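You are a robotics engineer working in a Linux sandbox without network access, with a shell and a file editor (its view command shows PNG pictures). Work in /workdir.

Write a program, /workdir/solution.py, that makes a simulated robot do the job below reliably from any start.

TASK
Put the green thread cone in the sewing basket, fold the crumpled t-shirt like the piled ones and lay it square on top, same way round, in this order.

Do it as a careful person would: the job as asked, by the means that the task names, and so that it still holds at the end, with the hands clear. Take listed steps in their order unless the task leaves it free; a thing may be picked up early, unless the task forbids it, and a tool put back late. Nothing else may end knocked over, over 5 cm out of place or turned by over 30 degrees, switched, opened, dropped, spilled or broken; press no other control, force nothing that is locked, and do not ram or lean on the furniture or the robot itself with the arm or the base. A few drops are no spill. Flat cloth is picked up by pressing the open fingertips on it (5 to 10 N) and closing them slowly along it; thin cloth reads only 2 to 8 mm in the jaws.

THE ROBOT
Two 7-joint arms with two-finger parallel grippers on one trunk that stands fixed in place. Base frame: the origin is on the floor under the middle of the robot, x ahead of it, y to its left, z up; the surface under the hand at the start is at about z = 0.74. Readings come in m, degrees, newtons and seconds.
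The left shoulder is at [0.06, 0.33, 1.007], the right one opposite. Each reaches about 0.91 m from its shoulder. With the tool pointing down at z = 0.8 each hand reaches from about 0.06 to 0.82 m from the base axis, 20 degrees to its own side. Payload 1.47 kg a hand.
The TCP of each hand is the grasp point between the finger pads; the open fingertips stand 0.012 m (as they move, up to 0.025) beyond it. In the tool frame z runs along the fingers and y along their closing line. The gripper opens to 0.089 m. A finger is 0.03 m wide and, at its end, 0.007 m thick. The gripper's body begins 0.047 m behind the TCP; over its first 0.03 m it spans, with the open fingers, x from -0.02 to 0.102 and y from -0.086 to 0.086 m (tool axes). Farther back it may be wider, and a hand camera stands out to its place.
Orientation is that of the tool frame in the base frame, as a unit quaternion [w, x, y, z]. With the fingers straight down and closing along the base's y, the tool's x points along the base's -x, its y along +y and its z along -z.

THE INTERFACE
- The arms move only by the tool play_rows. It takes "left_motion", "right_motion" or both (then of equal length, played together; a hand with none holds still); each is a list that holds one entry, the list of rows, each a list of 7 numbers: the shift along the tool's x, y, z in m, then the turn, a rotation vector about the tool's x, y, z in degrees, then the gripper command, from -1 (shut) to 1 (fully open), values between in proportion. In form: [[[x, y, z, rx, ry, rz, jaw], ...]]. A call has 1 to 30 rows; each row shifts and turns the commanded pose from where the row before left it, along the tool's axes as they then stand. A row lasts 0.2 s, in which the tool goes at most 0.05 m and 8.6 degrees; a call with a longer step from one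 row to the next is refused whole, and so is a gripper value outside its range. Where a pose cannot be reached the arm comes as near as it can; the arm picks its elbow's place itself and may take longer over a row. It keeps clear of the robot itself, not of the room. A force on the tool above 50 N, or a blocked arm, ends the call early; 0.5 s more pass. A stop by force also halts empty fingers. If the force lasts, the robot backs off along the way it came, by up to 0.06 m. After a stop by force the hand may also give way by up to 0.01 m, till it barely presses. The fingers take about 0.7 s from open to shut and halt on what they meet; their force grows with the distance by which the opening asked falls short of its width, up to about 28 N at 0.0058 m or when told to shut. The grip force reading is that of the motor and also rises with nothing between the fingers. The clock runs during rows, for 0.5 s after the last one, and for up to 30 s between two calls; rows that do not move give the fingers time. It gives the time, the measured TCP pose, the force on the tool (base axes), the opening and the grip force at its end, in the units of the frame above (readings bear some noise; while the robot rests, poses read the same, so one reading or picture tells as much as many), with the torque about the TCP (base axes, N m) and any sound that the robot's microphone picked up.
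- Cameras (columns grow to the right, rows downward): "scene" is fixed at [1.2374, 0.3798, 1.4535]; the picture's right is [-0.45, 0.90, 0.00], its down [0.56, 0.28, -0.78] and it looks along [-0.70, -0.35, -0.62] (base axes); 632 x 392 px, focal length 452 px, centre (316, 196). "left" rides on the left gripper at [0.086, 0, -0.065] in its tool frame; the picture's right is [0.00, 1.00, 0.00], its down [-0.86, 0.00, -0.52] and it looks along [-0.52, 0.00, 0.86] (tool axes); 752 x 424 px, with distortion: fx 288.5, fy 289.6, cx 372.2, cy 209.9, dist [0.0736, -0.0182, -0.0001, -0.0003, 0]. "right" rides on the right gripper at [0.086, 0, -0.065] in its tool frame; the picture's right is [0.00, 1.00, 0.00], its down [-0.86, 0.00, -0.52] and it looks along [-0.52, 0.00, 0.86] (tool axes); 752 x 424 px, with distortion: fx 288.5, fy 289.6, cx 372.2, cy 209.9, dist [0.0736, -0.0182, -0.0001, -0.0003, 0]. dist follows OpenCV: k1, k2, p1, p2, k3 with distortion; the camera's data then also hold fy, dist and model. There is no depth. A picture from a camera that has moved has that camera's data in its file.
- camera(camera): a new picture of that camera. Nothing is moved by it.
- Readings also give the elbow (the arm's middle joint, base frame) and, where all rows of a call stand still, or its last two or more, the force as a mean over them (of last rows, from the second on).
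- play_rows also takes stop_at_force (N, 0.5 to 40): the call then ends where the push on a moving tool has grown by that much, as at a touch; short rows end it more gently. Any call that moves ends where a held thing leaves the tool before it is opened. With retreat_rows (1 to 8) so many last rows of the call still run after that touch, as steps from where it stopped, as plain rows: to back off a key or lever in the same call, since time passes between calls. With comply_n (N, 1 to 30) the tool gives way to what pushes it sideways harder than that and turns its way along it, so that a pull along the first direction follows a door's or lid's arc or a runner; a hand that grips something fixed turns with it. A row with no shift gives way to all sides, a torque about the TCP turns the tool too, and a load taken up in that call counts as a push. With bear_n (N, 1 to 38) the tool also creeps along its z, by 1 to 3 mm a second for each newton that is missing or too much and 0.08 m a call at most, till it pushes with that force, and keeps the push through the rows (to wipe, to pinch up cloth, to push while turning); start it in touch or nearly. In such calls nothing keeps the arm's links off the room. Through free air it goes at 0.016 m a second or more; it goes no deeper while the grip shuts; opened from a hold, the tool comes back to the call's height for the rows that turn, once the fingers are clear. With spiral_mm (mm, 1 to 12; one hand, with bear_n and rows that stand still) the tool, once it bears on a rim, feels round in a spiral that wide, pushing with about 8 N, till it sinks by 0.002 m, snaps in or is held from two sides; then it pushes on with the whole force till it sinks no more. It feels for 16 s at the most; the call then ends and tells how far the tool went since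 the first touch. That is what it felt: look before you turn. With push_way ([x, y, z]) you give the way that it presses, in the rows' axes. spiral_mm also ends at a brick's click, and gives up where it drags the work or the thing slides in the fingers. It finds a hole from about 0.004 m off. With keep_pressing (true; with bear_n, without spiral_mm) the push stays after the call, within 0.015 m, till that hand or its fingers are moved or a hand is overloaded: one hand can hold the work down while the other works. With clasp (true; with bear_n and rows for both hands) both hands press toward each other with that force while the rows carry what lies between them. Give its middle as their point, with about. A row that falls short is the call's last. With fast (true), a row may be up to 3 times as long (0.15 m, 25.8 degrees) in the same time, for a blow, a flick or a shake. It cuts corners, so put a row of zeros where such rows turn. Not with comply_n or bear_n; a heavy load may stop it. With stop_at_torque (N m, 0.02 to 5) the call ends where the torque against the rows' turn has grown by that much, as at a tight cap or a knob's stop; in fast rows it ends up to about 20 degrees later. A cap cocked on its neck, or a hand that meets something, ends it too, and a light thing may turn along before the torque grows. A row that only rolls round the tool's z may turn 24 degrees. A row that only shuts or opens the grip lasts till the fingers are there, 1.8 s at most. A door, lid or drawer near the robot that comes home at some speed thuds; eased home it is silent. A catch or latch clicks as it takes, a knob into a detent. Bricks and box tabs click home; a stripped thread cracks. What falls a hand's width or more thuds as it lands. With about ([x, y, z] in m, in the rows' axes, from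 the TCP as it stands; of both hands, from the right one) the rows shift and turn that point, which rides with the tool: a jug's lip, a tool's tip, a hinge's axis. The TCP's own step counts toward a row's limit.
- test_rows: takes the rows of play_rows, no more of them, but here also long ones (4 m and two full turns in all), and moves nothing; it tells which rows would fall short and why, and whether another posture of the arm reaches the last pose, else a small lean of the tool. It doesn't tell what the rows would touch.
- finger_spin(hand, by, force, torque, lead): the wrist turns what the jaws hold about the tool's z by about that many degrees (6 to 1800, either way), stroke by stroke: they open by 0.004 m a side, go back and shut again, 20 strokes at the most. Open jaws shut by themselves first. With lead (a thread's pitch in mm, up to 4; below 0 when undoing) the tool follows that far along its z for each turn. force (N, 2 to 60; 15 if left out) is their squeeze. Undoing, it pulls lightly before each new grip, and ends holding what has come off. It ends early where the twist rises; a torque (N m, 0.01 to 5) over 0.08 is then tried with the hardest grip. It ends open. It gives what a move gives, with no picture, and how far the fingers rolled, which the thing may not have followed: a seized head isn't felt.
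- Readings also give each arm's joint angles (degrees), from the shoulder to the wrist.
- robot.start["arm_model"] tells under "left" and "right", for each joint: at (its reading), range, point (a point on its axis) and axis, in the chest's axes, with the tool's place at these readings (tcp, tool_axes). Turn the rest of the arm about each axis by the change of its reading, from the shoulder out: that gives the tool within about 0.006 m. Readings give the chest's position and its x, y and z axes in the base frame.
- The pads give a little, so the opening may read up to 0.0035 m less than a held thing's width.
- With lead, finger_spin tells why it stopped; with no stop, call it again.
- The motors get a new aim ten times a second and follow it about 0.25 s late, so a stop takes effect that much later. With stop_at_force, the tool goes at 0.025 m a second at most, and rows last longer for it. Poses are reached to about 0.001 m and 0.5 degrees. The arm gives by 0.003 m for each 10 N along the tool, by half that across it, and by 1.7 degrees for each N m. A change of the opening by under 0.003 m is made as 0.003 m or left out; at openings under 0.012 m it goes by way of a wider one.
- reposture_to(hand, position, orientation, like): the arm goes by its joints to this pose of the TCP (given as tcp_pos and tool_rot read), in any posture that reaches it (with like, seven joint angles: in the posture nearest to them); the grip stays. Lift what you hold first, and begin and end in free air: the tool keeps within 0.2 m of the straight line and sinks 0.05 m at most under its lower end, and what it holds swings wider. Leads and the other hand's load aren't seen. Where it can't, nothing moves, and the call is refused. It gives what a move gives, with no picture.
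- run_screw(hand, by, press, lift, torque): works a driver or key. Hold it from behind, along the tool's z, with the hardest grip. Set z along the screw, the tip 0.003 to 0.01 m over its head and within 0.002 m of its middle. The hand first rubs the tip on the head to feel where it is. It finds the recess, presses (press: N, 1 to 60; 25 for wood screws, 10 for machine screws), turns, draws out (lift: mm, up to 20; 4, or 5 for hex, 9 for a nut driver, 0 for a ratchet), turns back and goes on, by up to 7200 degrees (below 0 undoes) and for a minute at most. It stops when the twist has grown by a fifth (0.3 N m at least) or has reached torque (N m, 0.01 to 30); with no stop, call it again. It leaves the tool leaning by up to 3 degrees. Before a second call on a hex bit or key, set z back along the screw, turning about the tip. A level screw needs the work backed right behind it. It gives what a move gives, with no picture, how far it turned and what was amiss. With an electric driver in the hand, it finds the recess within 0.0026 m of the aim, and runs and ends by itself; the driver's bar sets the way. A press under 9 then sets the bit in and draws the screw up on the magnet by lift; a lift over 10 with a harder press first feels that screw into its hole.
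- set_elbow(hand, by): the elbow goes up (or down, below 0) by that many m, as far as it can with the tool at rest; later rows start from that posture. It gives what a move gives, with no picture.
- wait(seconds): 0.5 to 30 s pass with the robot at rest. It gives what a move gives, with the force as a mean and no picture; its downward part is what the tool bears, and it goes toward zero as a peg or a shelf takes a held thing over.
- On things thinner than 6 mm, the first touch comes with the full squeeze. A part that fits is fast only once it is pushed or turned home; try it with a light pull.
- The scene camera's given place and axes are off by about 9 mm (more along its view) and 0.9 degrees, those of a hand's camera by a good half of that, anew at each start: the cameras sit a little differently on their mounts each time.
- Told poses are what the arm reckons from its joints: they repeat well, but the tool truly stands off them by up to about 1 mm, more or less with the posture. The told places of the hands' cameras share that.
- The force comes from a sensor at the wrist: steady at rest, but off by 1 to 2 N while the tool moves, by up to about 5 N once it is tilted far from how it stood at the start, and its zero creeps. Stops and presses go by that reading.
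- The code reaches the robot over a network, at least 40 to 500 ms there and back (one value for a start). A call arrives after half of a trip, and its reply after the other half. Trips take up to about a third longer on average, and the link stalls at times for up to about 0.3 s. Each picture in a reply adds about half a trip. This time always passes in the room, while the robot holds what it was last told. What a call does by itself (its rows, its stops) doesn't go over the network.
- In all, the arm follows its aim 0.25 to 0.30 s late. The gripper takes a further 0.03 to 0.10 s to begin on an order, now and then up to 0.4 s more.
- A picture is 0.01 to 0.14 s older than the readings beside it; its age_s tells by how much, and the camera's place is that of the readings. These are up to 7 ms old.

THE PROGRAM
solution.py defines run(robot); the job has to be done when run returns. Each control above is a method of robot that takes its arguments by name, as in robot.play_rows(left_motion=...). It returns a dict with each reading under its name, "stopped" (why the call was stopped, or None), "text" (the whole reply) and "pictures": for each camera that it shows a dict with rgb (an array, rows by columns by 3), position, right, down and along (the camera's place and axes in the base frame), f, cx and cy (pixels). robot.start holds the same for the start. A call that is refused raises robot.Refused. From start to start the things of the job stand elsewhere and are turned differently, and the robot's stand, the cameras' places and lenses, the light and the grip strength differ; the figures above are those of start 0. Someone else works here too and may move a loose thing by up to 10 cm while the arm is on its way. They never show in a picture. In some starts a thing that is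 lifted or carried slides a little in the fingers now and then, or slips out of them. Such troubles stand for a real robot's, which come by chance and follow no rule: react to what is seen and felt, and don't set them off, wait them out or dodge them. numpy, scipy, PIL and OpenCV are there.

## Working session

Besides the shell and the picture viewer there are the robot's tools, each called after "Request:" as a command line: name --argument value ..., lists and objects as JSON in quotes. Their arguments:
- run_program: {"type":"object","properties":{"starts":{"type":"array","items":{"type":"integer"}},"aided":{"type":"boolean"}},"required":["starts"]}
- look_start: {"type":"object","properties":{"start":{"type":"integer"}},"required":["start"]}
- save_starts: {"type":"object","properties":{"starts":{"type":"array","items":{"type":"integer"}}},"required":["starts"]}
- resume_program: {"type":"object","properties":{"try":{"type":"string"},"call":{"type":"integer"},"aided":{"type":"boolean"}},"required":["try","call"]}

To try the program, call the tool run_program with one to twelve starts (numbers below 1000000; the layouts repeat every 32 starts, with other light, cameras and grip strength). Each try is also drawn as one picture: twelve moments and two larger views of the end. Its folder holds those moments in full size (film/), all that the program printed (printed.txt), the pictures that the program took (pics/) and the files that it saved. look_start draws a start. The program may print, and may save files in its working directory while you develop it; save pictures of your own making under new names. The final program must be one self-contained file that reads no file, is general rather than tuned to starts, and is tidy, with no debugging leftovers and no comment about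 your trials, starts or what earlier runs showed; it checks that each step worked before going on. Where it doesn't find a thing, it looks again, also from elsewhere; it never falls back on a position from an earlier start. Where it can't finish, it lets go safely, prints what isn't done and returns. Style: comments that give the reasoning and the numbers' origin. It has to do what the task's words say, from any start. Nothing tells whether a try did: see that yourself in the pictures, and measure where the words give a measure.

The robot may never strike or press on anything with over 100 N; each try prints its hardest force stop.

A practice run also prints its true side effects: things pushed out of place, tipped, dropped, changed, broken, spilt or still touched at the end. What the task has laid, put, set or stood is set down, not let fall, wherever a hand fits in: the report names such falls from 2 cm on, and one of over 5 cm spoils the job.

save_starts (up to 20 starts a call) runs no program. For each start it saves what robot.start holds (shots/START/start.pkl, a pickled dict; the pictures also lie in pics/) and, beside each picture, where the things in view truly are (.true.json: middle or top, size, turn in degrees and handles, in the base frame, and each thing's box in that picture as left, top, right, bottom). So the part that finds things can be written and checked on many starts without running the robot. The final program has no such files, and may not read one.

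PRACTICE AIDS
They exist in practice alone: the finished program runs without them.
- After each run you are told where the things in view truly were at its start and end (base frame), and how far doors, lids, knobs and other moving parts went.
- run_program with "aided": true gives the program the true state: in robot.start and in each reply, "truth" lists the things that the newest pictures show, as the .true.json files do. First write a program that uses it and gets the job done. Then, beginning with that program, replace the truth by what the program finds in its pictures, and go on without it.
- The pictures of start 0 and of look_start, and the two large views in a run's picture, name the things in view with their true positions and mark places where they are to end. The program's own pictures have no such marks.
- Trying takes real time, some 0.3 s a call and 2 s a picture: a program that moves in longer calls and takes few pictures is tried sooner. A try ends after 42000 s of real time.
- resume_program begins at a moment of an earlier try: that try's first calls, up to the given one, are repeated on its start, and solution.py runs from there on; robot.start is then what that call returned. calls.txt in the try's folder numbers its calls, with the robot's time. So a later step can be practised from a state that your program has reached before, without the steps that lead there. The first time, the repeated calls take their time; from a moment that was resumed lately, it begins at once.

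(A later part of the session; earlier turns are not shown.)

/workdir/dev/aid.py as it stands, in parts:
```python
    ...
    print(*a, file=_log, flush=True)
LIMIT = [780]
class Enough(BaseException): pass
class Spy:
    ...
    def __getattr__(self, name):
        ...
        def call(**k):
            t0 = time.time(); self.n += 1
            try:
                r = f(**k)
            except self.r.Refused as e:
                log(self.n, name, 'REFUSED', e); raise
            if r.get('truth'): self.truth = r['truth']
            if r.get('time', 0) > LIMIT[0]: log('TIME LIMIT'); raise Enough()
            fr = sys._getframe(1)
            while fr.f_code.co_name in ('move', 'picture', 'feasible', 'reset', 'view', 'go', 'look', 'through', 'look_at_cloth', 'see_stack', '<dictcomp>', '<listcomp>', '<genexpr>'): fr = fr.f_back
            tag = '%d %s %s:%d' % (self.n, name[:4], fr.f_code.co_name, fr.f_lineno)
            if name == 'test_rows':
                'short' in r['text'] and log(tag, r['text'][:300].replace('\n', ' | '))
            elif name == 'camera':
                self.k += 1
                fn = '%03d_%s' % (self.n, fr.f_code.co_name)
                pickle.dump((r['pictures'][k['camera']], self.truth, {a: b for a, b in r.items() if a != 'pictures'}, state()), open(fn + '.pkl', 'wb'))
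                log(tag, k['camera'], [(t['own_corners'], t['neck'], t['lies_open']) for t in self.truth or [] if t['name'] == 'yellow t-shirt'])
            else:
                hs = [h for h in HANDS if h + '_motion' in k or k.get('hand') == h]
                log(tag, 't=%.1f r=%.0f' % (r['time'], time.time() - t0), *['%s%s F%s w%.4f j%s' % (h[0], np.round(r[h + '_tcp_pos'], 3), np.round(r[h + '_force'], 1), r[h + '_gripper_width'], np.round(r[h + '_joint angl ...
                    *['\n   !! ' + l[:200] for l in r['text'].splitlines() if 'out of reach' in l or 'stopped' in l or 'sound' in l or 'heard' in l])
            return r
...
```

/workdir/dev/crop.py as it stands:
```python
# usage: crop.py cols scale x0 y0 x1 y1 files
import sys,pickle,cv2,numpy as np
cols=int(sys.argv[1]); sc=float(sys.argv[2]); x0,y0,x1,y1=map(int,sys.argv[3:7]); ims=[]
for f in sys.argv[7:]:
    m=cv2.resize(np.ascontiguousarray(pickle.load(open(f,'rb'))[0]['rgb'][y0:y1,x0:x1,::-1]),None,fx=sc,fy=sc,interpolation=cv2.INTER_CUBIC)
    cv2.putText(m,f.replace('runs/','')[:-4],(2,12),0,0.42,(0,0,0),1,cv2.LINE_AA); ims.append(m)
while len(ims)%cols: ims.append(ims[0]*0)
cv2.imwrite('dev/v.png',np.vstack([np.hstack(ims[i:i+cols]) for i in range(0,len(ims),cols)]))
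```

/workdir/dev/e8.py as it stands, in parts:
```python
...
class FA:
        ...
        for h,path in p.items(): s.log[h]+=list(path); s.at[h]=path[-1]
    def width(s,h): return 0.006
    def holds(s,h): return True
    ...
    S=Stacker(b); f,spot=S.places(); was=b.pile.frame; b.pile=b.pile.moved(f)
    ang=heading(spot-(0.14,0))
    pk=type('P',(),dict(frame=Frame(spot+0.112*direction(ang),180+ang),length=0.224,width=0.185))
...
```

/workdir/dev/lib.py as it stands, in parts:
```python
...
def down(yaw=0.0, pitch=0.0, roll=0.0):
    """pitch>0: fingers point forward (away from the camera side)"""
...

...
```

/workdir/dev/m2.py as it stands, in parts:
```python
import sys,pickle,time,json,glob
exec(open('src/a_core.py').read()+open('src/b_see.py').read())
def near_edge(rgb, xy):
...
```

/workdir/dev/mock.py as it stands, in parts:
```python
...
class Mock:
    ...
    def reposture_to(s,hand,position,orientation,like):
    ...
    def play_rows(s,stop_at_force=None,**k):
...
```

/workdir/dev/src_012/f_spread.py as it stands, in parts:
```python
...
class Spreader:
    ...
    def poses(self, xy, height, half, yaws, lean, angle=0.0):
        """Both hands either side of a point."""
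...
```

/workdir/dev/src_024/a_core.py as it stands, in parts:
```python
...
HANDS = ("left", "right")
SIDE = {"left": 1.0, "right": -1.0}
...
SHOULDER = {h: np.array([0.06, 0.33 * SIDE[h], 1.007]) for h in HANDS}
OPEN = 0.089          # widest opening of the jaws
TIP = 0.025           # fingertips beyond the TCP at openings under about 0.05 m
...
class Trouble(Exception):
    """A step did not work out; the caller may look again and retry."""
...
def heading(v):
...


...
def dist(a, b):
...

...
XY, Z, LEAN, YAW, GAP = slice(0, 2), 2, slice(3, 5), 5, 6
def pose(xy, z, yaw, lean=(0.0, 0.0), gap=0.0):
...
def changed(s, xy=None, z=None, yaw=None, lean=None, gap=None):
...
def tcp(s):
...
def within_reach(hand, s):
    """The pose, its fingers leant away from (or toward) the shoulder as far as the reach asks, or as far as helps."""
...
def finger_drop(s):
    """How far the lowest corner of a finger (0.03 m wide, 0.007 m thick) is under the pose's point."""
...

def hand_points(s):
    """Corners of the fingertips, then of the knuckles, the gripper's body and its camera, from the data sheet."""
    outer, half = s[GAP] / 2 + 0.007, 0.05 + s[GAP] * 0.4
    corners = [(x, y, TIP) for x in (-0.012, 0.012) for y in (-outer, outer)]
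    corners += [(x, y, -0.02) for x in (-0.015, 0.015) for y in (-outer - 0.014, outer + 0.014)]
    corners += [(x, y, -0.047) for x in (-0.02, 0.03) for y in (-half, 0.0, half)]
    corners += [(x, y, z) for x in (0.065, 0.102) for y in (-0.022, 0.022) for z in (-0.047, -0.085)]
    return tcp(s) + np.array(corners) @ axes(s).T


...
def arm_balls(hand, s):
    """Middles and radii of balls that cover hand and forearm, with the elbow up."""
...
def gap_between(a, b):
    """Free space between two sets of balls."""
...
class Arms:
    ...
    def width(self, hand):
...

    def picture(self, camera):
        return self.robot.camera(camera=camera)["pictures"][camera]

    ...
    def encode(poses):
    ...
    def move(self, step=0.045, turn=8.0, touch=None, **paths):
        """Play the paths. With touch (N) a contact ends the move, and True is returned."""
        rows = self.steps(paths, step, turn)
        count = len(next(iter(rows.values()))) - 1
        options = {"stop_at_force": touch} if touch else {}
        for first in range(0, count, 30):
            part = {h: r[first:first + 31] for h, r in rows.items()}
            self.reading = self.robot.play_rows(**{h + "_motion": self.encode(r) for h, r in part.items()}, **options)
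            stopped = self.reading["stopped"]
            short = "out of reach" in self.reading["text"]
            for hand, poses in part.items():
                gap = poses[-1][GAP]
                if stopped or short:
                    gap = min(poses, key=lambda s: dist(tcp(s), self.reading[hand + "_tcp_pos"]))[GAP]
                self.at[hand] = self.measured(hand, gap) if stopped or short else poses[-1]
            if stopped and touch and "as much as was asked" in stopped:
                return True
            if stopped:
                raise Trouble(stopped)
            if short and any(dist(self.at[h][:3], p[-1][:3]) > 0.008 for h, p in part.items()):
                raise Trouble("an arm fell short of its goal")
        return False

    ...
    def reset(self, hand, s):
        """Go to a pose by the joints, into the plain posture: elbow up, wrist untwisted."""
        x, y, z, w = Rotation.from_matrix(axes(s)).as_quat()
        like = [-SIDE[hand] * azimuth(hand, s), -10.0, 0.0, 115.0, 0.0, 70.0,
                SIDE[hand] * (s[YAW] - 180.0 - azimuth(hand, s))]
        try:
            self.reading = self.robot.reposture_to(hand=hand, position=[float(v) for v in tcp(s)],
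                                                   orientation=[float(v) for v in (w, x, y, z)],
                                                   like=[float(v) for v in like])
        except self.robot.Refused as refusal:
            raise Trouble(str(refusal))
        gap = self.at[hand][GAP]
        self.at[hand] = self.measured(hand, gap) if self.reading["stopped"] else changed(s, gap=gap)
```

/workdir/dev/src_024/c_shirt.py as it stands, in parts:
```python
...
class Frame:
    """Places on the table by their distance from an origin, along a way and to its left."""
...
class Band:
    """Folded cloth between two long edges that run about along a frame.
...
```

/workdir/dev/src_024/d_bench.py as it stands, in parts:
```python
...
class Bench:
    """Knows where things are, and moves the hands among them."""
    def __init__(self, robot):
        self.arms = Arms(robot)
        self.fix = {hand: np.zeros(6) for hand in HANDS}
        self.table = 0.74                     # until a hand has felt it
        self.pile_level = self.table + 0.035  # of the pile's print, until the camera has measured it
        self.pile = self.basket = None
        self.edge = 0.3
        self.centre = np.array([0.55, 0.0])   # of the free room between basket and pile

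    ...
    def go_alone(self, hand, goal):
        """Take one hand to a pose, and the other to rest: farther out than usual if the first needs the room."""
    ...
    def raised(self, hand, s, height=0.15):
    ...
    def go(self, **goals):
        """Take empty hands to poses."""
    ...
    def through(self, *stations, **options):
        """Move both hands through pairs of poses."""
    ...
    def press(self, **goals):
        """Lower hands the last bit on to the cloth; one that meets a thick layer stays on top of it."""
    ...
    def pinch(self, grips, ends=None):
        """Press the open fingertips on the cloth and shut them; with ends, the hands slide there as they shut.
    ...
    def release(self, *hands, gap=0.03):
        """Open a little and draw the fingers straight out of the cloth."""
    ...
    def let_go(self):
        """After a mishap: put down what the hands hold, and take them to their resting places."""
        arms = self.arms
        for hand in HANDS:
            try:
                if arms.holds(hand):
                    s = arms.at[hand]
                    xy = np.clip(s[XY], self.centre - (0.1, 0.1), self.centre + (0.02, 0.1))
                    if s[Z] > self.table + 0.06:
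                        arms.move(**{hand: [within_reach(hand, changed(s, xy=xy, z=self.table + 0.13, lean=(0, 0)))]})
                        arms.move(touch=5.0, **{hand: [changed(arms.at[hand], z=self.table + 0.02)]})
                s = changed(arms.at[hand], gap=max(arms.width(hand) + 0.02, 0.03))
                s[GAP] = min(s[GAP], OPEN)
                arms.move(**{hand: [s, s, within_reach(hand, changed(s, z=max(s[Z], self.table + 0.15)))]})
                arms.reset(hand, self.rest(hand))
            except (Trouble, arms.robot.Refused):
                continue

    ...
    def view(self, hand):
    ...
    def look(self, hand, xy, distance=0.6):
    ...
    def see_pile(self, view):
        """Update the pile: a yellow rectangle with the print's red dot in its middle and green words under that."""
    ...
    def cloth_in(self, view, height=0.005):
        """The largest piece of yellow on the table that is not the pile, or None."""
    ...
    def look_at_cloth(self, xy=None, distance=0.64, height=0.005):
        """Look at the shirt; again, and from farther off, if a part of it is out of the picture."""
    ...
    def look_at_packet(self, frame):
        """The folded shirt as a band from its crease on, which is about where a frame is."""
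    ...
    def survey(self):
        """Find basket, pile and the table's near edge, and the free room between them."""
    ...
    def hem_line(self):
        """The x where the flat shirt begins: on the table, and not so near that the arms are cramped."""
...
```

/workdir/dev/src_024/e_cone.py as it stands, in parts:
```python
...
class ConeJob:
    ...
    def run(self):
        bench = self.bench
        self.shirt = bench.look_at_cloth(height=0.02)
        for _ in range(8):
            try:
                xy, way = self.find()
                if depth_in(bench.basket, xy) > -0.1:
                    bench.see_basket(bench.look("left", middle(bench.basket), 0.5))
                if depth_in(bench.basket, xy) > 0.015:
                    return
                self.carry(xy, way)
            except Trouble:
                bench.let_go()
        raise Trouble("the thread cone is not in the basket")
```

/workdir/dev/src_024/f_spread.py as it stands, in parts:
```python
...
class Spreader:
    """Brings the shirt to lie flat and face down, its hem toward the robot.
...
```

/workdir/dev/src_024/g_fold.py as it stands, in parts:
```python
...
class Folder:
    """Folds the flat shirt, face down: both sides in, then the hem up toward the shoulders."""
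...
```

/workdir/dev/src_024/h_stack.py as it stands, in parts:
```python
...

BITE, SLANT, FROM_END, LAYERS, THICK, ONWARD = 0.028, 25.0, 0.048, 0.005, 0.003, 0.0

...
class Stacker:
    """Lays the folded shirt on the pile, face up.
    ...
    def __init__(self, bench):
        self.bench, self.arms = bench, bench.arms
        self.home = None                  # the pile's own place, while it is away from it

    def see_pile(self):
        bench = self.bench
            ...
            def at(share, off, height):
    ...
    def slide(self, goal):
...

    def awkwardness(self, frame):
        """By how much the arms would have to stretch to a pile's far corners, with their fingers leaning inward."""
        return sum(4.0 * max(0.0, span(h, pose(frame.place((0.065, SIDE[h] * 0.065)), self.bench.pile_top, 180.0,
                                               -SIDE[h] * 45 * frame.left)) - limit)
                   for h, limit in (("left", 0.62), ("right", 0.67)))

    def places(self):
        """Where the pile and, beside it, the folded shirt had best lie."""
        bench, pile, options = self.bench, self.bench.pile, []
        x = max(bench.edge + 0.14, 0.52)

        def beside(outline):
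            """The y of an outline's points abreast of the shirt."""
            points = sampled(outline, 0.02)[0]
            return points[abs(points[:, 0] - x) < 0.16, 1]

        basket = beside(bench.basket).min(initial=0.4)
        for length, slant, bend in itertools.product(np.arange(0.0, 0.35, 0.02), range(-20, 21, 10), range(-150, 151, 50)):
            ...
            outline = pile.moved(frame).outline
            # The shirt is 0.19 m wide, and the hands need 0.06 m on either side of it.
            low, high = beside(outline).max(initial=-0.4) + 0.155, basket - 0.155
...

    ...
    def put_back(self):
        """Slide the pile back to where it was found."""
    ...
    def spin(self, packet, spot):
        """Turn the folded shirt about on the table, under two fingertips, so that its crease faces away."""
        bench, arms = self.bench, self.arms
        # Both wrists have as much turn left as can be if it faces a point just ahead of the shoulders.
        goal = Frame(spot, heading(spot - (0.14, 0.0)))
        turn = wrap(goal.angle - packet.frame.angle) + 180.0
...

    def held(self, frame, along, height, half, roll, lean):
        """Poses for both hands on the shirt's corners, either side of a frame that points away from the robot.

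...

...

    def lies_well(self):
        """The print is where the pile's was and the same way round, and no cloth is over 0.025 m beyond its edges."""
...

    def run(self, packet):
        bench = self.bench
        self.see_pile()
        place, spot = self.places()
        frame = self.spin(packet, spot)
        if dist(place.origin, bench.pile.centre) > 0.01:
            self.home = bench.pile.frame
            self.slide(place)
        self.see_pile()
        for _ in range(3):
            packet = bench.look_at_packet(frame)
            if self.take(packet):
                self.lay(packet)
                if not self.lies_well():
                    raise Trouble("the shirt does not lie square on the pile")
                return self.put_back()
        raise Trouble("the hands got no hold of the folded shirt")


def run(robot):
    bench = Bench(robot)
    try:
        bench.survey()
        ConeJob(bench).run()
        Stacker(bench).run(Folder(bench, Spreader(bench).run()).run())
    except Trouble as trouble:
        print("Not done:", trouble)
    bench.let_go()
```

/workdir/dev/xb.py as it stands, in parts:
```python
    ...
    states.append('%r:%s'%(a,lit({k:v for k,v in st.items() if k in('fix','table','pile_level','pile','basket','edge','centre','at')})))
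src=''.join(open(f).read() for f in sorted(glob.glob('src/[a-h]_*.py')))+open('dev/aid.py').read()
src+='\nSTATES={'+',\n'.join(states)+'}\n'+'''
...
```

```bash
cd /workdir; python3 - <<'EOF'
import re
p='src/h_stack.py'; s=open(p).read()
s=s.replace("BITE, SLANT, FROM_END, LAYERS, THICK, ONWARD = 0.028, 25.0, 0.048, 0.005, 0.003, 0.0",
"BITE, LAYERS, THICK, ONWARD, FINAL, PUSH = 0.05, 0.0095, 0.0048, -0.003, 0.016, 0.0015")
a=s.index("    def awkwardness"); b=s.index("    def places")
s=s[:a]+'''    def awkwardness(self, frame):
        """By how much the hands would have to stretch to a pile's far corners, or crouch at its near ones."""
        far, near = (np.array([dist(frame.place((along, SIDE[h] * 0.07)), SHOULDER[h][:2]) for h in HANDS])
                     for along in (0.07, -0.13))
        # 0.8 m from its shoulder a hand leans by 30 degrees. Nearer than x = 0.3 m the left arm crosses the trunk.
        return 3.0 * np.maximum(far - 0.8, 0.0).sum() + 1.5 * max(0.0, 0.28 - frame.place((-0.13, 0.07))[0])

'''+s[b:]
s=s.replace('''        far, near = (np.array([dist(frame.place((along, SIDE[h] * 0.07)), SHOULDER[h][:2]) for h in HANDS])
                     for along in (0.07, -0.13))
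''','''        far = np.array([dist(frame.place((0.07, SIDE[h] * 0.07)), SHOULDER[h][:2]) for h in HANDS])
''')
s=s.replace("x = max(bench.edge + 0.14, 0.52)","x = max(bench.edge + 0.18, 0.57)")
s=s.replace("# The shirt is 0.19 m wide, and the hands need 0.06 m on either side of it.","# Turning, the shirt sweeps a circle of 0.15 m.")
s=s.replace('''        # Both wrists have as much turn left as can be if it faces a point just ahead of the shoulders.
        goal = Frame(spot, heading(spot - (0.14, 0.0)))''','''        # Facing a little to the left of straight out, it leaves the right wrist some turn to spare.
        goal = Frame(spot, heading(spot - (0.1, -0.06)))''')
a=s.index("    def held"); b=s.index("    def lies_well")
s=s[:a]+'''    def held(self, frame, along, height, half, lean=0.0, gap=0.0):
        """Poses for both hands either side of a frame, closing along it, their lowest corners at a height.

        Both cameras point to the right, and the hands lean apart a little to make room for the left one."""
        found = {}
        for hand in HANDS:
            s = within_reach(hand, pose(frame.place((along, SIDE[hand] * half)), height, frame.angle + 90.0,
                                        lean * frame.up - 6 * SIDE[hand] * frame.left, gap))
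            found[hand] = changed(s, z=height + finger_drop(s) - tip_retreat(gap))
        return found

    def take(self, packet):
        """Pinch both corners of the open end through both leaves, and lift them. Returns whether that worked.

        The far finger pins them. The hand tips so that the near one stays on the table as it sweeps in: if that
        is as little as 0.003 m up, it passes over the thin shoulder seam."""
        bench, arms = self.bench, self.arms
        end = Frame(packet.frame.place((packet.length, 0)), packet.frame.angle + 180.0)
        half = max(packet.width / 2 - 0.019, 0.07)
        sweep = [self.held(end, BITE - gap / 2, bench.table - PUSH, half,
                           min(np.degrees(np.arcsin(LAYERS / (gap + 0.007))), 16.0), gap)
                 for gap in np.linspace(BITE + 0.018, 0.012, 8)]
        bench.go(**{h: changed(s, z=s[Z] + 0.04) for h, s in sweep[0].items()})
        bench.press(**sweep[0])
        shut = {h: changed(s, z=s[Z] + 0.002, gap=0.0) for h, s in sweep[-1].items()}
        bench.through(*sweep[1:], shut, step=0.007)
        bench.through(self.held(end, BITE + 0.015, bench.table + 0.07, half, 12.0), step=0.02)
        if min(arms.width(hand) for hand in HANDS) > THICK:
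            return True
        bench.through({h: changed(s, z=s[Z] + 0.008) for h, s in shut.items()}, step=0.02)
        bench.release(*HANDS)
        return False

    def lay(self, packet):
        """Lift the shirt till it hangs, crease down, and turn it over on to the pile, from the near end to the far one."""
        bench, arms, pile = self.bench, self.arms, self.bench.pile
        left, right = (arms.at[hand][XY] for hand in HANDS)
        here, half = Frame((left + right) / 2, heading(left - right) - 90.0), dist(left, right) / 2
        drop, top = packet.length - BITE, bench.pile_top
        crease, high = -packet.length / 2 + ONWARD, top + drop + 0.025
        bench.through(self.held(here, 0.05, bench.table + 0.15, half, 5.0), self.held(here, 0.1, high, half),
                      self.held(pile.frame, crease - 0.025, high, half), step=0.03)
        if min(arms.width(hand) for hand in HANDS) < THICK:
            raise Trouble("the shirt slipped out of a hand")
        # The crease is drawn over the pile's near edge, which keeps the shirt taut.
        self.loaded = True
        bench.through(*(self.held(pile.frame, crease + drop * np.sin(np.radians(swing)),
                                  top + FINAL + 0.84 * drop * np.cos(np.radians(swing)), half, -swing / 6)
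                        for swing in (0, 25, 50, 70, 90)), step=0.02)
        # Let go, the pinched end stands up; the fingers behind it stroke it down.
        opened, stroked = (self.held(pile.frame, crease + drop + on, top + FINAL, half, -15.0, 0.025) for on in (0.0, BITE))
        bench.through(opened, opened, stroked, step=0.01)
        bench.release(*HANDS)

'''+s[b:]
a=s.index("    def run(self, packet)")
s=s[:a]+'''    def run(self, packet):
        bench = self.bench
        self.see_pile()
        place, spot = self.places()
        frame = self.spin(packet, spot)
        if dist(place.origin, bench.pile.centre) > 0.01:
            self.home = self.home or bench.pile.frame
            self.slide(place)
        self.see_pile()
        for _ in range(3):
            packet = bench.look_at_packet(frame)
            if self.take(packet):
                self.lay(packet)
                if not self.lies_well():
                    raise Trouble("the shirt does not lie square on the pile")
                return
        raise Trouble("the hands got no hold of the folded shirt")

    def take_off(self):
        """Lift a badly laid shirt off the pile, and let it down in a heap on the free side of the table."""
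        bench, arms = self.bench, self.arms
        # Its collar is where it is loosest, so that is where a pinch holds best.
        for along in (0.06, 0.0, -0.06):
            grips = bench.grips("right", bench.pile.frame.place((along, 0)), bench.pile.frame.up, 0.05, bench.pile_top, 90)
            if not grips:
                continue
            bench.go_alone("right", bench.raised("right", grips[0][1]))
            if bench.pinch({"right": grips[0][1]}):
                x, y = bench.hem_line() + 0.17, (bench.pile.outline[:, 1].max() + bench.basket[:, 1].min()) / 2
                path = [changed(arms.at["right"], z=bench.table + 0.3), pose((x, y), bench.table + 0.5, 180.0, (20, 0)),
                        pose((x, y), bench.table + 0.06, 180.0)]
                arms.move(right=[within_reach("right", s) for s in path])
            bench.release("right")
            if bench.cloth_in(bench.look("right", bench.centre, 0.64)):
                self.loaded = False
                return
        raise Trouble("the shirt could not be taken off the pile again")


# ------------------------------------------------------------------- the job

def pile_shirt(bench, stacker):
    """Spread, fold and pile the shirt; when a step goes wrong, begin again."""
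    for rounds_left in reversed(range(4)):
        try:
            if stacker.loaded:
                stacker.take_off()
            stacker.put_back()
            return stacker.run(Folder(bench, Spreader(bench).run()).run())
        except Trouble:
            if not rounds_left:
                raise
            bench.let_go()


def run(robot):
    bench = Bench(robot)
    stacker = Stacker(bench)
    try:
        bench.survey()
        for step in (ConeJob(bench).run, lambda: pile_shirt(bench, stacker), stacker.put_back):
            try:
                step()
            except Trouble as trouble:
                print("Not done:", trouble)
                bench.let_go()
    except Trouble as trouble:
        print("Nothing is done:", trouble)
    bench.let_go()
'''
s=s.replace('''        self.home = None                  # the pile's own place, while it is away from it
''','''        self.home = None                  # the pile's own place, while it is away from it
        self.loaded = False               # whether the shirt has been put on it
''')
open(p,'w').write(s)

p='src/a_core.py'; s=open(p).read()
s=s.replace('''def hand_points(s):''','''def tip_retreat(gap):
    """The fingers swing on links 0.055 m long: fully open, their tips stand 0.013 m farther back than TIP says."""
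    return 0.055 - np.sqrt(0.055 ** 2 - (gap / 2 - 0.009) ** 2)


def hand_points(s):''')
s=s.replace('''            self.reading = self.robot.play_rows(**{h + "_motion": self.encode(r) for h, r in part.items()}, **options)
''','''            self.order(self.robot.play_rows, **{h + "_motion": self.encode(r) for h, r in part.items()}, **options)
''')
s=s.replace('''        try:
            self.reading = self.robot.reposture_to(hand=hand, position=[float(v) for v in tcp(s)],
                                                   orientation=[float(v) for v in (w, x, y, z)],
                                                   like=[float(v) for v in like])
        except self.robot.Refused as refusal:
            raise Trouble(str(refusal))
''','''        self.order(self.robot.reposture_to, hand=hand, position=[float(v) for v in tcp(s)],
                   orientation=[float(v) for v in (w, x, y, z)], like=[float(v) for v in like])
''')
s=s.replace('''    def picture(self, camera):''','''    def order(self, control, **arguments):
        try:
            self.reading = control(**arguments)
        except self.robot.Refused as refusal:
            raise Trouble(str(refusal))

    def picture(self, camera):''')
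open(p,'w').write(s)
p='src/d_bench.py'; s=open(p).read()
s=s.replace("except (Trouble, arms.robot.Refused):","except Trouble:")
s=s.replace("self.table = 0.74                     # until a hand has felt it","self.table = 0.74                     # from the robot's description")
open(p,'w').write(s)
p='dev/aid.py'; s=open(p).read()
s=s.replace("in ('move', 'picture',","in ('move', 'order', 'picture',").replace("LIMIT = [780]","LIMIT = [900]")
open(p,'w').write(s)
EOF
cat dev/ik.py; sed -i "s/def width(s,h): return 0.006/def width(s,h): return 0.008/; s/ang=heading(spot-(0.14,0))/ang=heading(spot-(0.1,-0.06))/" dev/e8.py; time python3 dev/e8.py
```

```text
import pickle,glob
exec(''.join(open(f).read() for f in sorted(glob.glob('/workdir/src/[a-d]_*.py'))))
np.set_printoptions(precision=3,suppress=True,linewidth=200)
Rot=Rotation
L=open('/workdir/dev/lib.py').read(); exec(L[L.index('class Arm:'):L.index('    def ik(self')])
st=pickle.load(open('/workdir/shots/3/start.pkl','rb')); ARM={h:Arm(st,h) for h in HANDS}
def ik(h,s,q,lim=False):
    A=ARM[h]; q=np.array(q,float); p,R=tcp(s),axes(s)
    for _ in range(40):
        pp,RR,pts,axs=A.fk(q); e=np.r_[p-pp,0.25*cv2.Rodrigues(R@RR.T)[0].ravel()]
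        if np.linalg.norm(e)<3e-4: break
        J=np.vstack([np.cross(axs,pp-pts).T,0.25*axs.T]); dq=J.T@np.linalg.solve(J@J.T+4e-4*np.eye(6),e)
        q=q+dq*min(1,0.2/np.abs(dq).max())
    return q,np.linalg.norm(e)
def track(h,path,show=True):
    s=pose((0.42,0.38*SIDE[h]),1.04,180+25*SIDE[h]); q,_=ik(h,s,np.radians([-8*SIDE[h],-22,0,123,0,80,17])); out=[]
    for t in path:
        n=max(1,int(max(np.linalg.norm((t-s)[:3])/0.02,np.linalg.norm((t-s)[3:6])/5))); worst=0
        for k in range(1,n+1): q,e=ik(h,s+(t-s)*k/n,q); worst=max(worst,e)
        s=t; out.append(np.degrees(q))
        show and print(h[0],t[:6].round(2),np.degrees(q).round().astype(int),'err %.3f span %.2f strain %.0f'%(worst,span(h,t),yaw_strain(h,t)))
    return np.array(out)
0 slide 0.24 turn  36 -> [ 0.66 -0.22] 15 [0.57 0.04] awk 0.00 gap 0.012 l j7  -59  -22 j6   8 j1  41 end [ 17. -29.] clear 0| r j7   71  118 j6   9 j1  24 end [8. 4.] clear 0|
1 slide 0.00 turn   0 -> [ 0.47 -0.43] 22 [0.57 0.  ] awk 0.01 gap 0.012 l j7  -59    9 j6  10 j1  64 end [  3. -30.] clear 0| r j7   33  122 j6   7 j1  22 end [-16.  -0.] clear 0|
2 slide 0.06 turn   9 -> [ 0.6  -0.24] -8 [0.57 0.02] awk 0.00 gap 0.012 l j7  -68  -24 j6   9 j1  34 end [ 19. -31.] clear 0| r j7   94  120 j6   8 j1  23 end [-12.   8.] clear 0|
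3 slide 0.14 turn  21 -> [ 0.62 -0.26] 11 [0.57 0.  ] awk 0.01 gap 0.012 l j7  -59  -23 j6  10 j1  44 end [ 17. -32.] clear 0| r j7   69  122 j6   7 j1  22 end [-2.  3.] clear 0|
4 slide 0.14 turn   7 -> [ 0.51 -0.35] 5 [0.57 0.  ] awk 0.00 gap 0.012 l j7  -59  -17 j6  10 j1  52 end [  9. -32.] clear 0| r j7   64  122 j6   7 j1  22 end [-15.   5.] clear 0|
5 slide 0.10 turn   0 -> [ 0.53 -0.33] 0 [0.57 0.  ] awk 0.00 gap 0.012 l j7  -59  -25 j6  10 j1  49 end [ 12. -33.] clear 0| r j7   73  122 j6   7 j1  22 end [-15.   6.] clear 0|
6 slide 0.10 turn   5 -> [ 0.55 -0.33] 8 [0.57 0.  ] awk 0.00 gap 0.012 l j7  -59  -17 j6  10 j1  51 end [ 10. -32.] clear 0| r j7   63  122 j6   7 j1  22 end [-16.   4.] clear 0|
7 slide 0.00 turn   0 -> [ 0.46 -0.33] 13 [0.57 0.  ] awk 0.00 gap 0.012 l j7  -59   -3 j6  10 j1  56 end [ -4. -20.] clear 0| r j7   56  122 j6   7 j1  22 end [-16.   2.] clear 0|
8 slide 0.00 turn   0 -> [ 0.55 -0.29] 22 [0.57 0.  ] awk 0.00 gap 0.012 l j7  -59   -3 j6  10 j1  52 end [  0. -22.] clear 0| r j7   52  122 j6   7 j1  22 end [-14.  -0.] clear 0|
9 slide 0.00 turn   0 -> [ 0.37 -0.43] 35 [0.57 0.  ] awk 0.08 gap -0.012 l j7  -59   32 j6  10 j1  71 end [ -8. -15.] clear 0| r j7   17  122 j6   7 j1  22 end [-16.  -4.] clear 0|
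10 slide 0.10 turn  15 -> [ 0.6  -0.26] -1 [0.57 0.  ] awk 0.00 gap 0.012 l j7  -62  -26 j6  10 j1  38 end [ 18. -32.] clear 0| r j7   85  122 j6   7 j1  22 end [-9.  6.] clear 0|
11 slide 0.00 turn   0 -> [ 0.45 -0.3 ] -22 [0.57 0.  ] awk 0.00 gap 0.012 l j7  -65  -26 j6  10 j1  40 end [  6. -26.] clear 0| r j7   90  122 j6   7 j1  22 end [-12.  11.] clear 0|
12 slide 0.08 turn -12 -> [ 0.41 -0.42] -1 [0.57 0.  ] awk 0.00 gap 0.012 l j7  -59  -13 j6  10 j1  60 end [  4. -34.] clear 0| r j7   61  122 j6   7 j1  22 end [-15.   6.] clear 0|
13 slide 0.10 turn  15 -> [ 0.54 -0.31] -7 [0.57 0.  ] awk 0.00 gap 0.012 l j7  -61  -26 j6  10 j1  42 end [ 15. -33.] clear 0| r j7   85  122 j6   7 j1  22 end [-14.   8.] clear 0|
14 slide 0.18 turn   0 -> [ 0.54 -0.32] 0 [0.58 0.  ] awk 0.00 gap 0.012 l j7  -59  -27 j6  10 j1  46 end [ 11. -31.] clear 0| r j7   75  121 j6   8 j1  21 end [-15.   6.] clear 0|
15 slide 0.06 turn   9 -> [ 0.45 -0.37] -8 [0.57 0.  ] awk 0.00 gap 0.012 l j7  -59  -26 j6  10 j1  52 end [  8. -34.] clear 0| r j7   76  122 j6   7 j1  22 end [-14.   8.] clear 0|
16 slide 0.00 turn   0 -> [ 0.33 -0.4 ] -2 [0.57 0.  ] awk 0.11 gap 0.012 l j7  -59   -7 j6  10 j1  62 end [ -5. -23.] clear 0| r j7   63  122 j6   7 j1  22 end [-15.   7.] clear 0|
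17 slide 0.06 turn   6 -> [ 0.56 -0.3 ] 0 [0.57 0.  ] awk 0.00 gap 0.012 l j7  -59  -26 j6  10 j1  45 end [ 13. -32.] clear 0| r j7   77  122 j6   7 j1  22 end [-15.   6.] clear 0|
18 slide 0.18 turn   0 -> [ 0.54 -0.34] 10 [ 0.57 -0.  ] awk 0.00 gap 0.012 l j7  -59  -13 j6  10 j1  52 end [  9. -31.] clear 0| r j7   59  122 j6   7 j1  21 end [-16.   3.] clear 0|
19 slide 0.18 turn  18 -> [ 0.53 -0.36] 15 [ 0.57 -0.01] awk 0.00 gap 0.012 l j7  -59   -6 j6  10 j1  55 end [  8. -32.] clear 0| r j7   50  123 j6   7 j1  21 end [-16.   2.] clear 0|
20 slide 0.12 turn   0 -> [ 0.47 -0.39] 3 [0.57 0.  ] awk 0.00 gap 0.012 l j7  -59  -14 j6  10 j1  57 end [  5. -32.] clear 0| r j7   61  122 j6   7 j1  22 end [-15.   5.] clear 0|
21 slide 0.22 turn  22 -> [ 0.56 -0.33] 16 [0.57 0.  ] awk 0.00 gap 0.012 l j7  -59   -9 j6  10 j1  52 end [  9. -31.] clear 0| r j7   54  122 j6   7 j1  22 end [-12.   1.] clear 0|
22 slide 0.28 turn  42 -> [ 0.6  -0.32] 16 [ 0.57 -0.05] awk 0.03 gap 0.012 l j7  -59  -12 j6  12 j1  49 end [ 14. -34.] clear 0| r j7   56  126 j6   5 j1  19 end [-6.  1.] clear 0|
23 slide 0.00 turn   0 -> [ 0.54 -0.3 ] -1 [0.57 0.  ] awk 0.00 gap 0.012 l j7  -59  -26 j6  10 j1  45 end [ 11. -31.] clear 0| r j7   78  122 j6   7 j1  22 end [-15.   6.] clear 0|
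24 slide 0.22 turn  33 -> [ 0.67 -0.24] 4 [0.57 0.01] awk 0.11 gap 0.012 l j7  -67  -25 j6   8 j1  37 end [ 30. -37.] clear 0| r j7   82  121 j6   8 j1  22 end [7. 6.] clear 0|
25 slide 0.12 turn  12 -> [ 0.48 -0.37] 4 [0.57 0.  ] awk 0.00 gap 0.012 l j7  -59  -15 j6  10 j1  55 end [  6. -31.] clear 0| r j7   62  122 j6   7 j1  22 end [-15.   5.] clear 0|
26 slide 0.00 turn   0 -> [ 0.66 -0.17] 11 [0.57 0.09] awk 0.00 gap 0.012 l j7  -60  -19 j6   7 j1  35 end [ 14. -25.] clear 0| r j7   81  114 j6  13 j1  26 end [6. 6.] clear 0|
27 slide 0.00 turn   0 -> [ 0.54 -0.22] 3 [0.57 0.03] awk 0.00 gap 0.012 l j7  -59  -23 j6   9 j1  37 end [  1. -19.] clear 0| r j7   84  119 j6   9 j1  23 end [-15.   5.] clear 0|
28 slide 0.06 turn   0 -> [ 0.5  -0.42] 30 [0.57 0.  ] awk 0.00 gap 0.012 l j7  -59   15 j6  10 j1  64 end [  2. -28.] clear 0| r j7   27  122 j6   7 j1  22 end [-16.  -2.] clear 0|
29 slide 0.06 turn   9 -> [ 0.64 -0.19] -2 [0.57 0.06] awk 0.00 gap 0.012 l j7  -69  -21 j6   8 j1  32 end [ 20. -28.] clear 0| r j7   93  117 j6  10 j1  24 end [-1.  8.] clear 0|
30 slide 0.00 turn   0 -> [ 0.55 -0.29] 23 [0.57 0.  ] awk 0.00 gap 0.012 l j7  -59   -1 j6  10 j1  53 end [  0. -22.] clear 0| r j7   51  122 j6   7 j1  22 end [-16.  -0.] clear 0|
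31 slide 0.00 turn   0 -> [ 0.64 -0.27] 5 [0.57 0.  ] awk 0.09 gap 0.012 l j7  -61  -26 j6  10 j1  41 end [ 25. -38.] clear 0| r j7   76  122 j6   7 j1  22 end [1. 5.] clear 0|
real	0m7.037s
user	0m6.598s
sys	0m0.158s
```

```bash
cd /workdir; python3 - <<'EOF'
p='src/h_stack.py'; s=open(p).read()
a=s.index("    def awkwardness"); b=s.index("    def places")
s=s[:a]+'''    def awkwardness(self, frame):
        """How ill the hands would get at a pile: stretched to its far corners, or crowded over its near ones."""
        far = np.array([dist(frame.place((0.07, SIDE[h] * 0.07)), SHOULDER[h][:2]) for h in HANDS])
        near = [self.held(frame, -0.13, self.bench.pile_top + height, 0.07) for height in (0.1, 0.2)]
        room = min(gap_between(*(arm_balls(h, poses[h]) for h in HANDS)) for poses in near)
        # 0.8 m from its shoulder a hand leans by 35 degrees. Nearer than x = 0.28 m the left arm crosses the trunk.
        return (3.0 * np.maximum(far - 0.8, 0.0).sum() + 10.0 * max(0.0, 0.01 - room)
                + 1.5 * max(0.0, 0.28 - near[0]["left"][0]))

'''+s[b:]
s=s.replace("(gap + 0.007))), 16.0)","(gap + 0.007))), 14.0)")
open(p,'w').write(s)
EOF
time python3 dev/e8.py 9 16 1 28 12 2>&1 | grep slide
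cat > dev/x/x24.py <<'EOF'
Bench.look_at_packet = lambda self, frame: Band(self.look_at_cloth(frame.place((0.11, 0)), 0.45, 0.012), frame)
def side_look(bench):
    pile = bench.pile
    s = within_reach("right", pose(pile.centre + 0.13 * pile.frame.left, bench.pile_top + 0.06, 270, -10 * pile.frame.left, OPEN))
    bench.go_alone("right", s); bench.view("right")
def experiment(bench, key):
    f = Frame((0.628, -0.003), 176.7)
    S = Stacker(bench); S.home = Frame((0.668, -0.394), -10)
    for _ in range(2):
        packet = bench.look_at_packet(f)
        ok = S.take(packet)
        if ok: break
    for h in HANDS: bench.arms.picture(h)
    if not ok: return
    S.lay(packet)
    S.lies_well()
    side_look(bench)
    S.put_back()
LIMIT[0] = 700
EOF
python3 dev/xb.py dev/x/x24.py 022_start3:91
```

```text
9 slide 0.00 turn   0 -> [ 0.37 -0.43] 35 [0.57 0.  ] awk 0.26 gap -0.012 l j7  -59   32 j6  12 j1  71 end [ -8. -15.] clear 0| r j7   17  120 j6  10 j1  19 end [-16.  -4.] clear 0|
16 slide 0.00 turn   0 -> [ 0.33 -0.4 ] -2 [0.57 0.  ] awk 0.15 gap 0.012 l j7  -59   -7 j6  12 j1  62 end [ -5. -23.] clear 0| r j7   63  120 j6  10 j1  19 end [-15.   7.] clear 0|
1 slide 0.00 turn   0 -> [ 0.47 -0.43] 22 [0.57 0.  ] awk 0.01 gap 0.012 l j7  -59    9 j6  12 j1  64 end [  3. -30.] clear 0| r j7   33  120 j6  10 j1  19 end [-16.  -0.] clear 0|
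28 slide 0.06 turn   0 -> [ 0.5  -0.42] 30 [0.57 0.  ] awk 0.00 gap 0.012 l j7  -59   16 j6  12 j1  63 end [  2. -28.] clear 0| r j7   27  120 j6  10 j1  19 end [-16.  -2.] clear 0|
12 slide 0.08 turn  -4 -> [ 0.42 -0.42] 7 [0.57 0.  ] awk 0.00 gap 0.012 l j7  -59   -4 j6  12 j1  61 end [  2. -31.] clear 0| r j7   51  120 j6  10 j1  19 end [-16.   4.] clear 0|
real	0m4.540s
user	0m4.668s
sys	0m0.057s
```

Request:
resume_program --try "022_start3" --call 263 --aided true

```text
start 3: the program ran to its end; ended at 561 s after 34 calls; force stops 0; side effects: none; picture: runs/025_start3/film.png
truly, at the start (base frame, m): green thread cone middle [0.373, -0.266, 0.783], turned 61.0 degrees; tee basket top [0.499, 0.402, 0.744], turned -120.0 degrees; yellow t-shirt middle [0.598, -0.012, 0.764], its own corners (two of the hem, then the upper outer ends) [[0.586, 0.017, 0.741], [0.577, -0.007, 0.741], [0.628, -0.057, 0.741], [0.515, -0.007, 0.747]], the middle of its top edge [0.658, -0.003, 0.75], 23% lying open; sewing basket middle [0.499, 0.402, 0.765], turned -120.0 degrees
truly, at the end (base frame, m): green thread cone middle [0.496, 0.407, 0.787], turned 136.0 degrees; tee basket top [0.5, 0.402, 0.744], turned -120.0 degrees; yellow t-shirt middle [0.666, -0.384, 0.797], its own corners (two of the hem, then the upper outer ends) [[0.775, -0.404, 0.808], [0.758, -0.447, 0.803], [0.627, -0.402, 0.789], [0.706, -0.36, 0.797]], the middle of its top edge [0.749, -0.408, 0.803], 26% lying open; sewing basket middle [0.5, 0.402, 0.765], turned -120.0 degrees; folded yellow t-shirt middle [0.663, -0.389, 0.771], turned -102.0 degrees
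```

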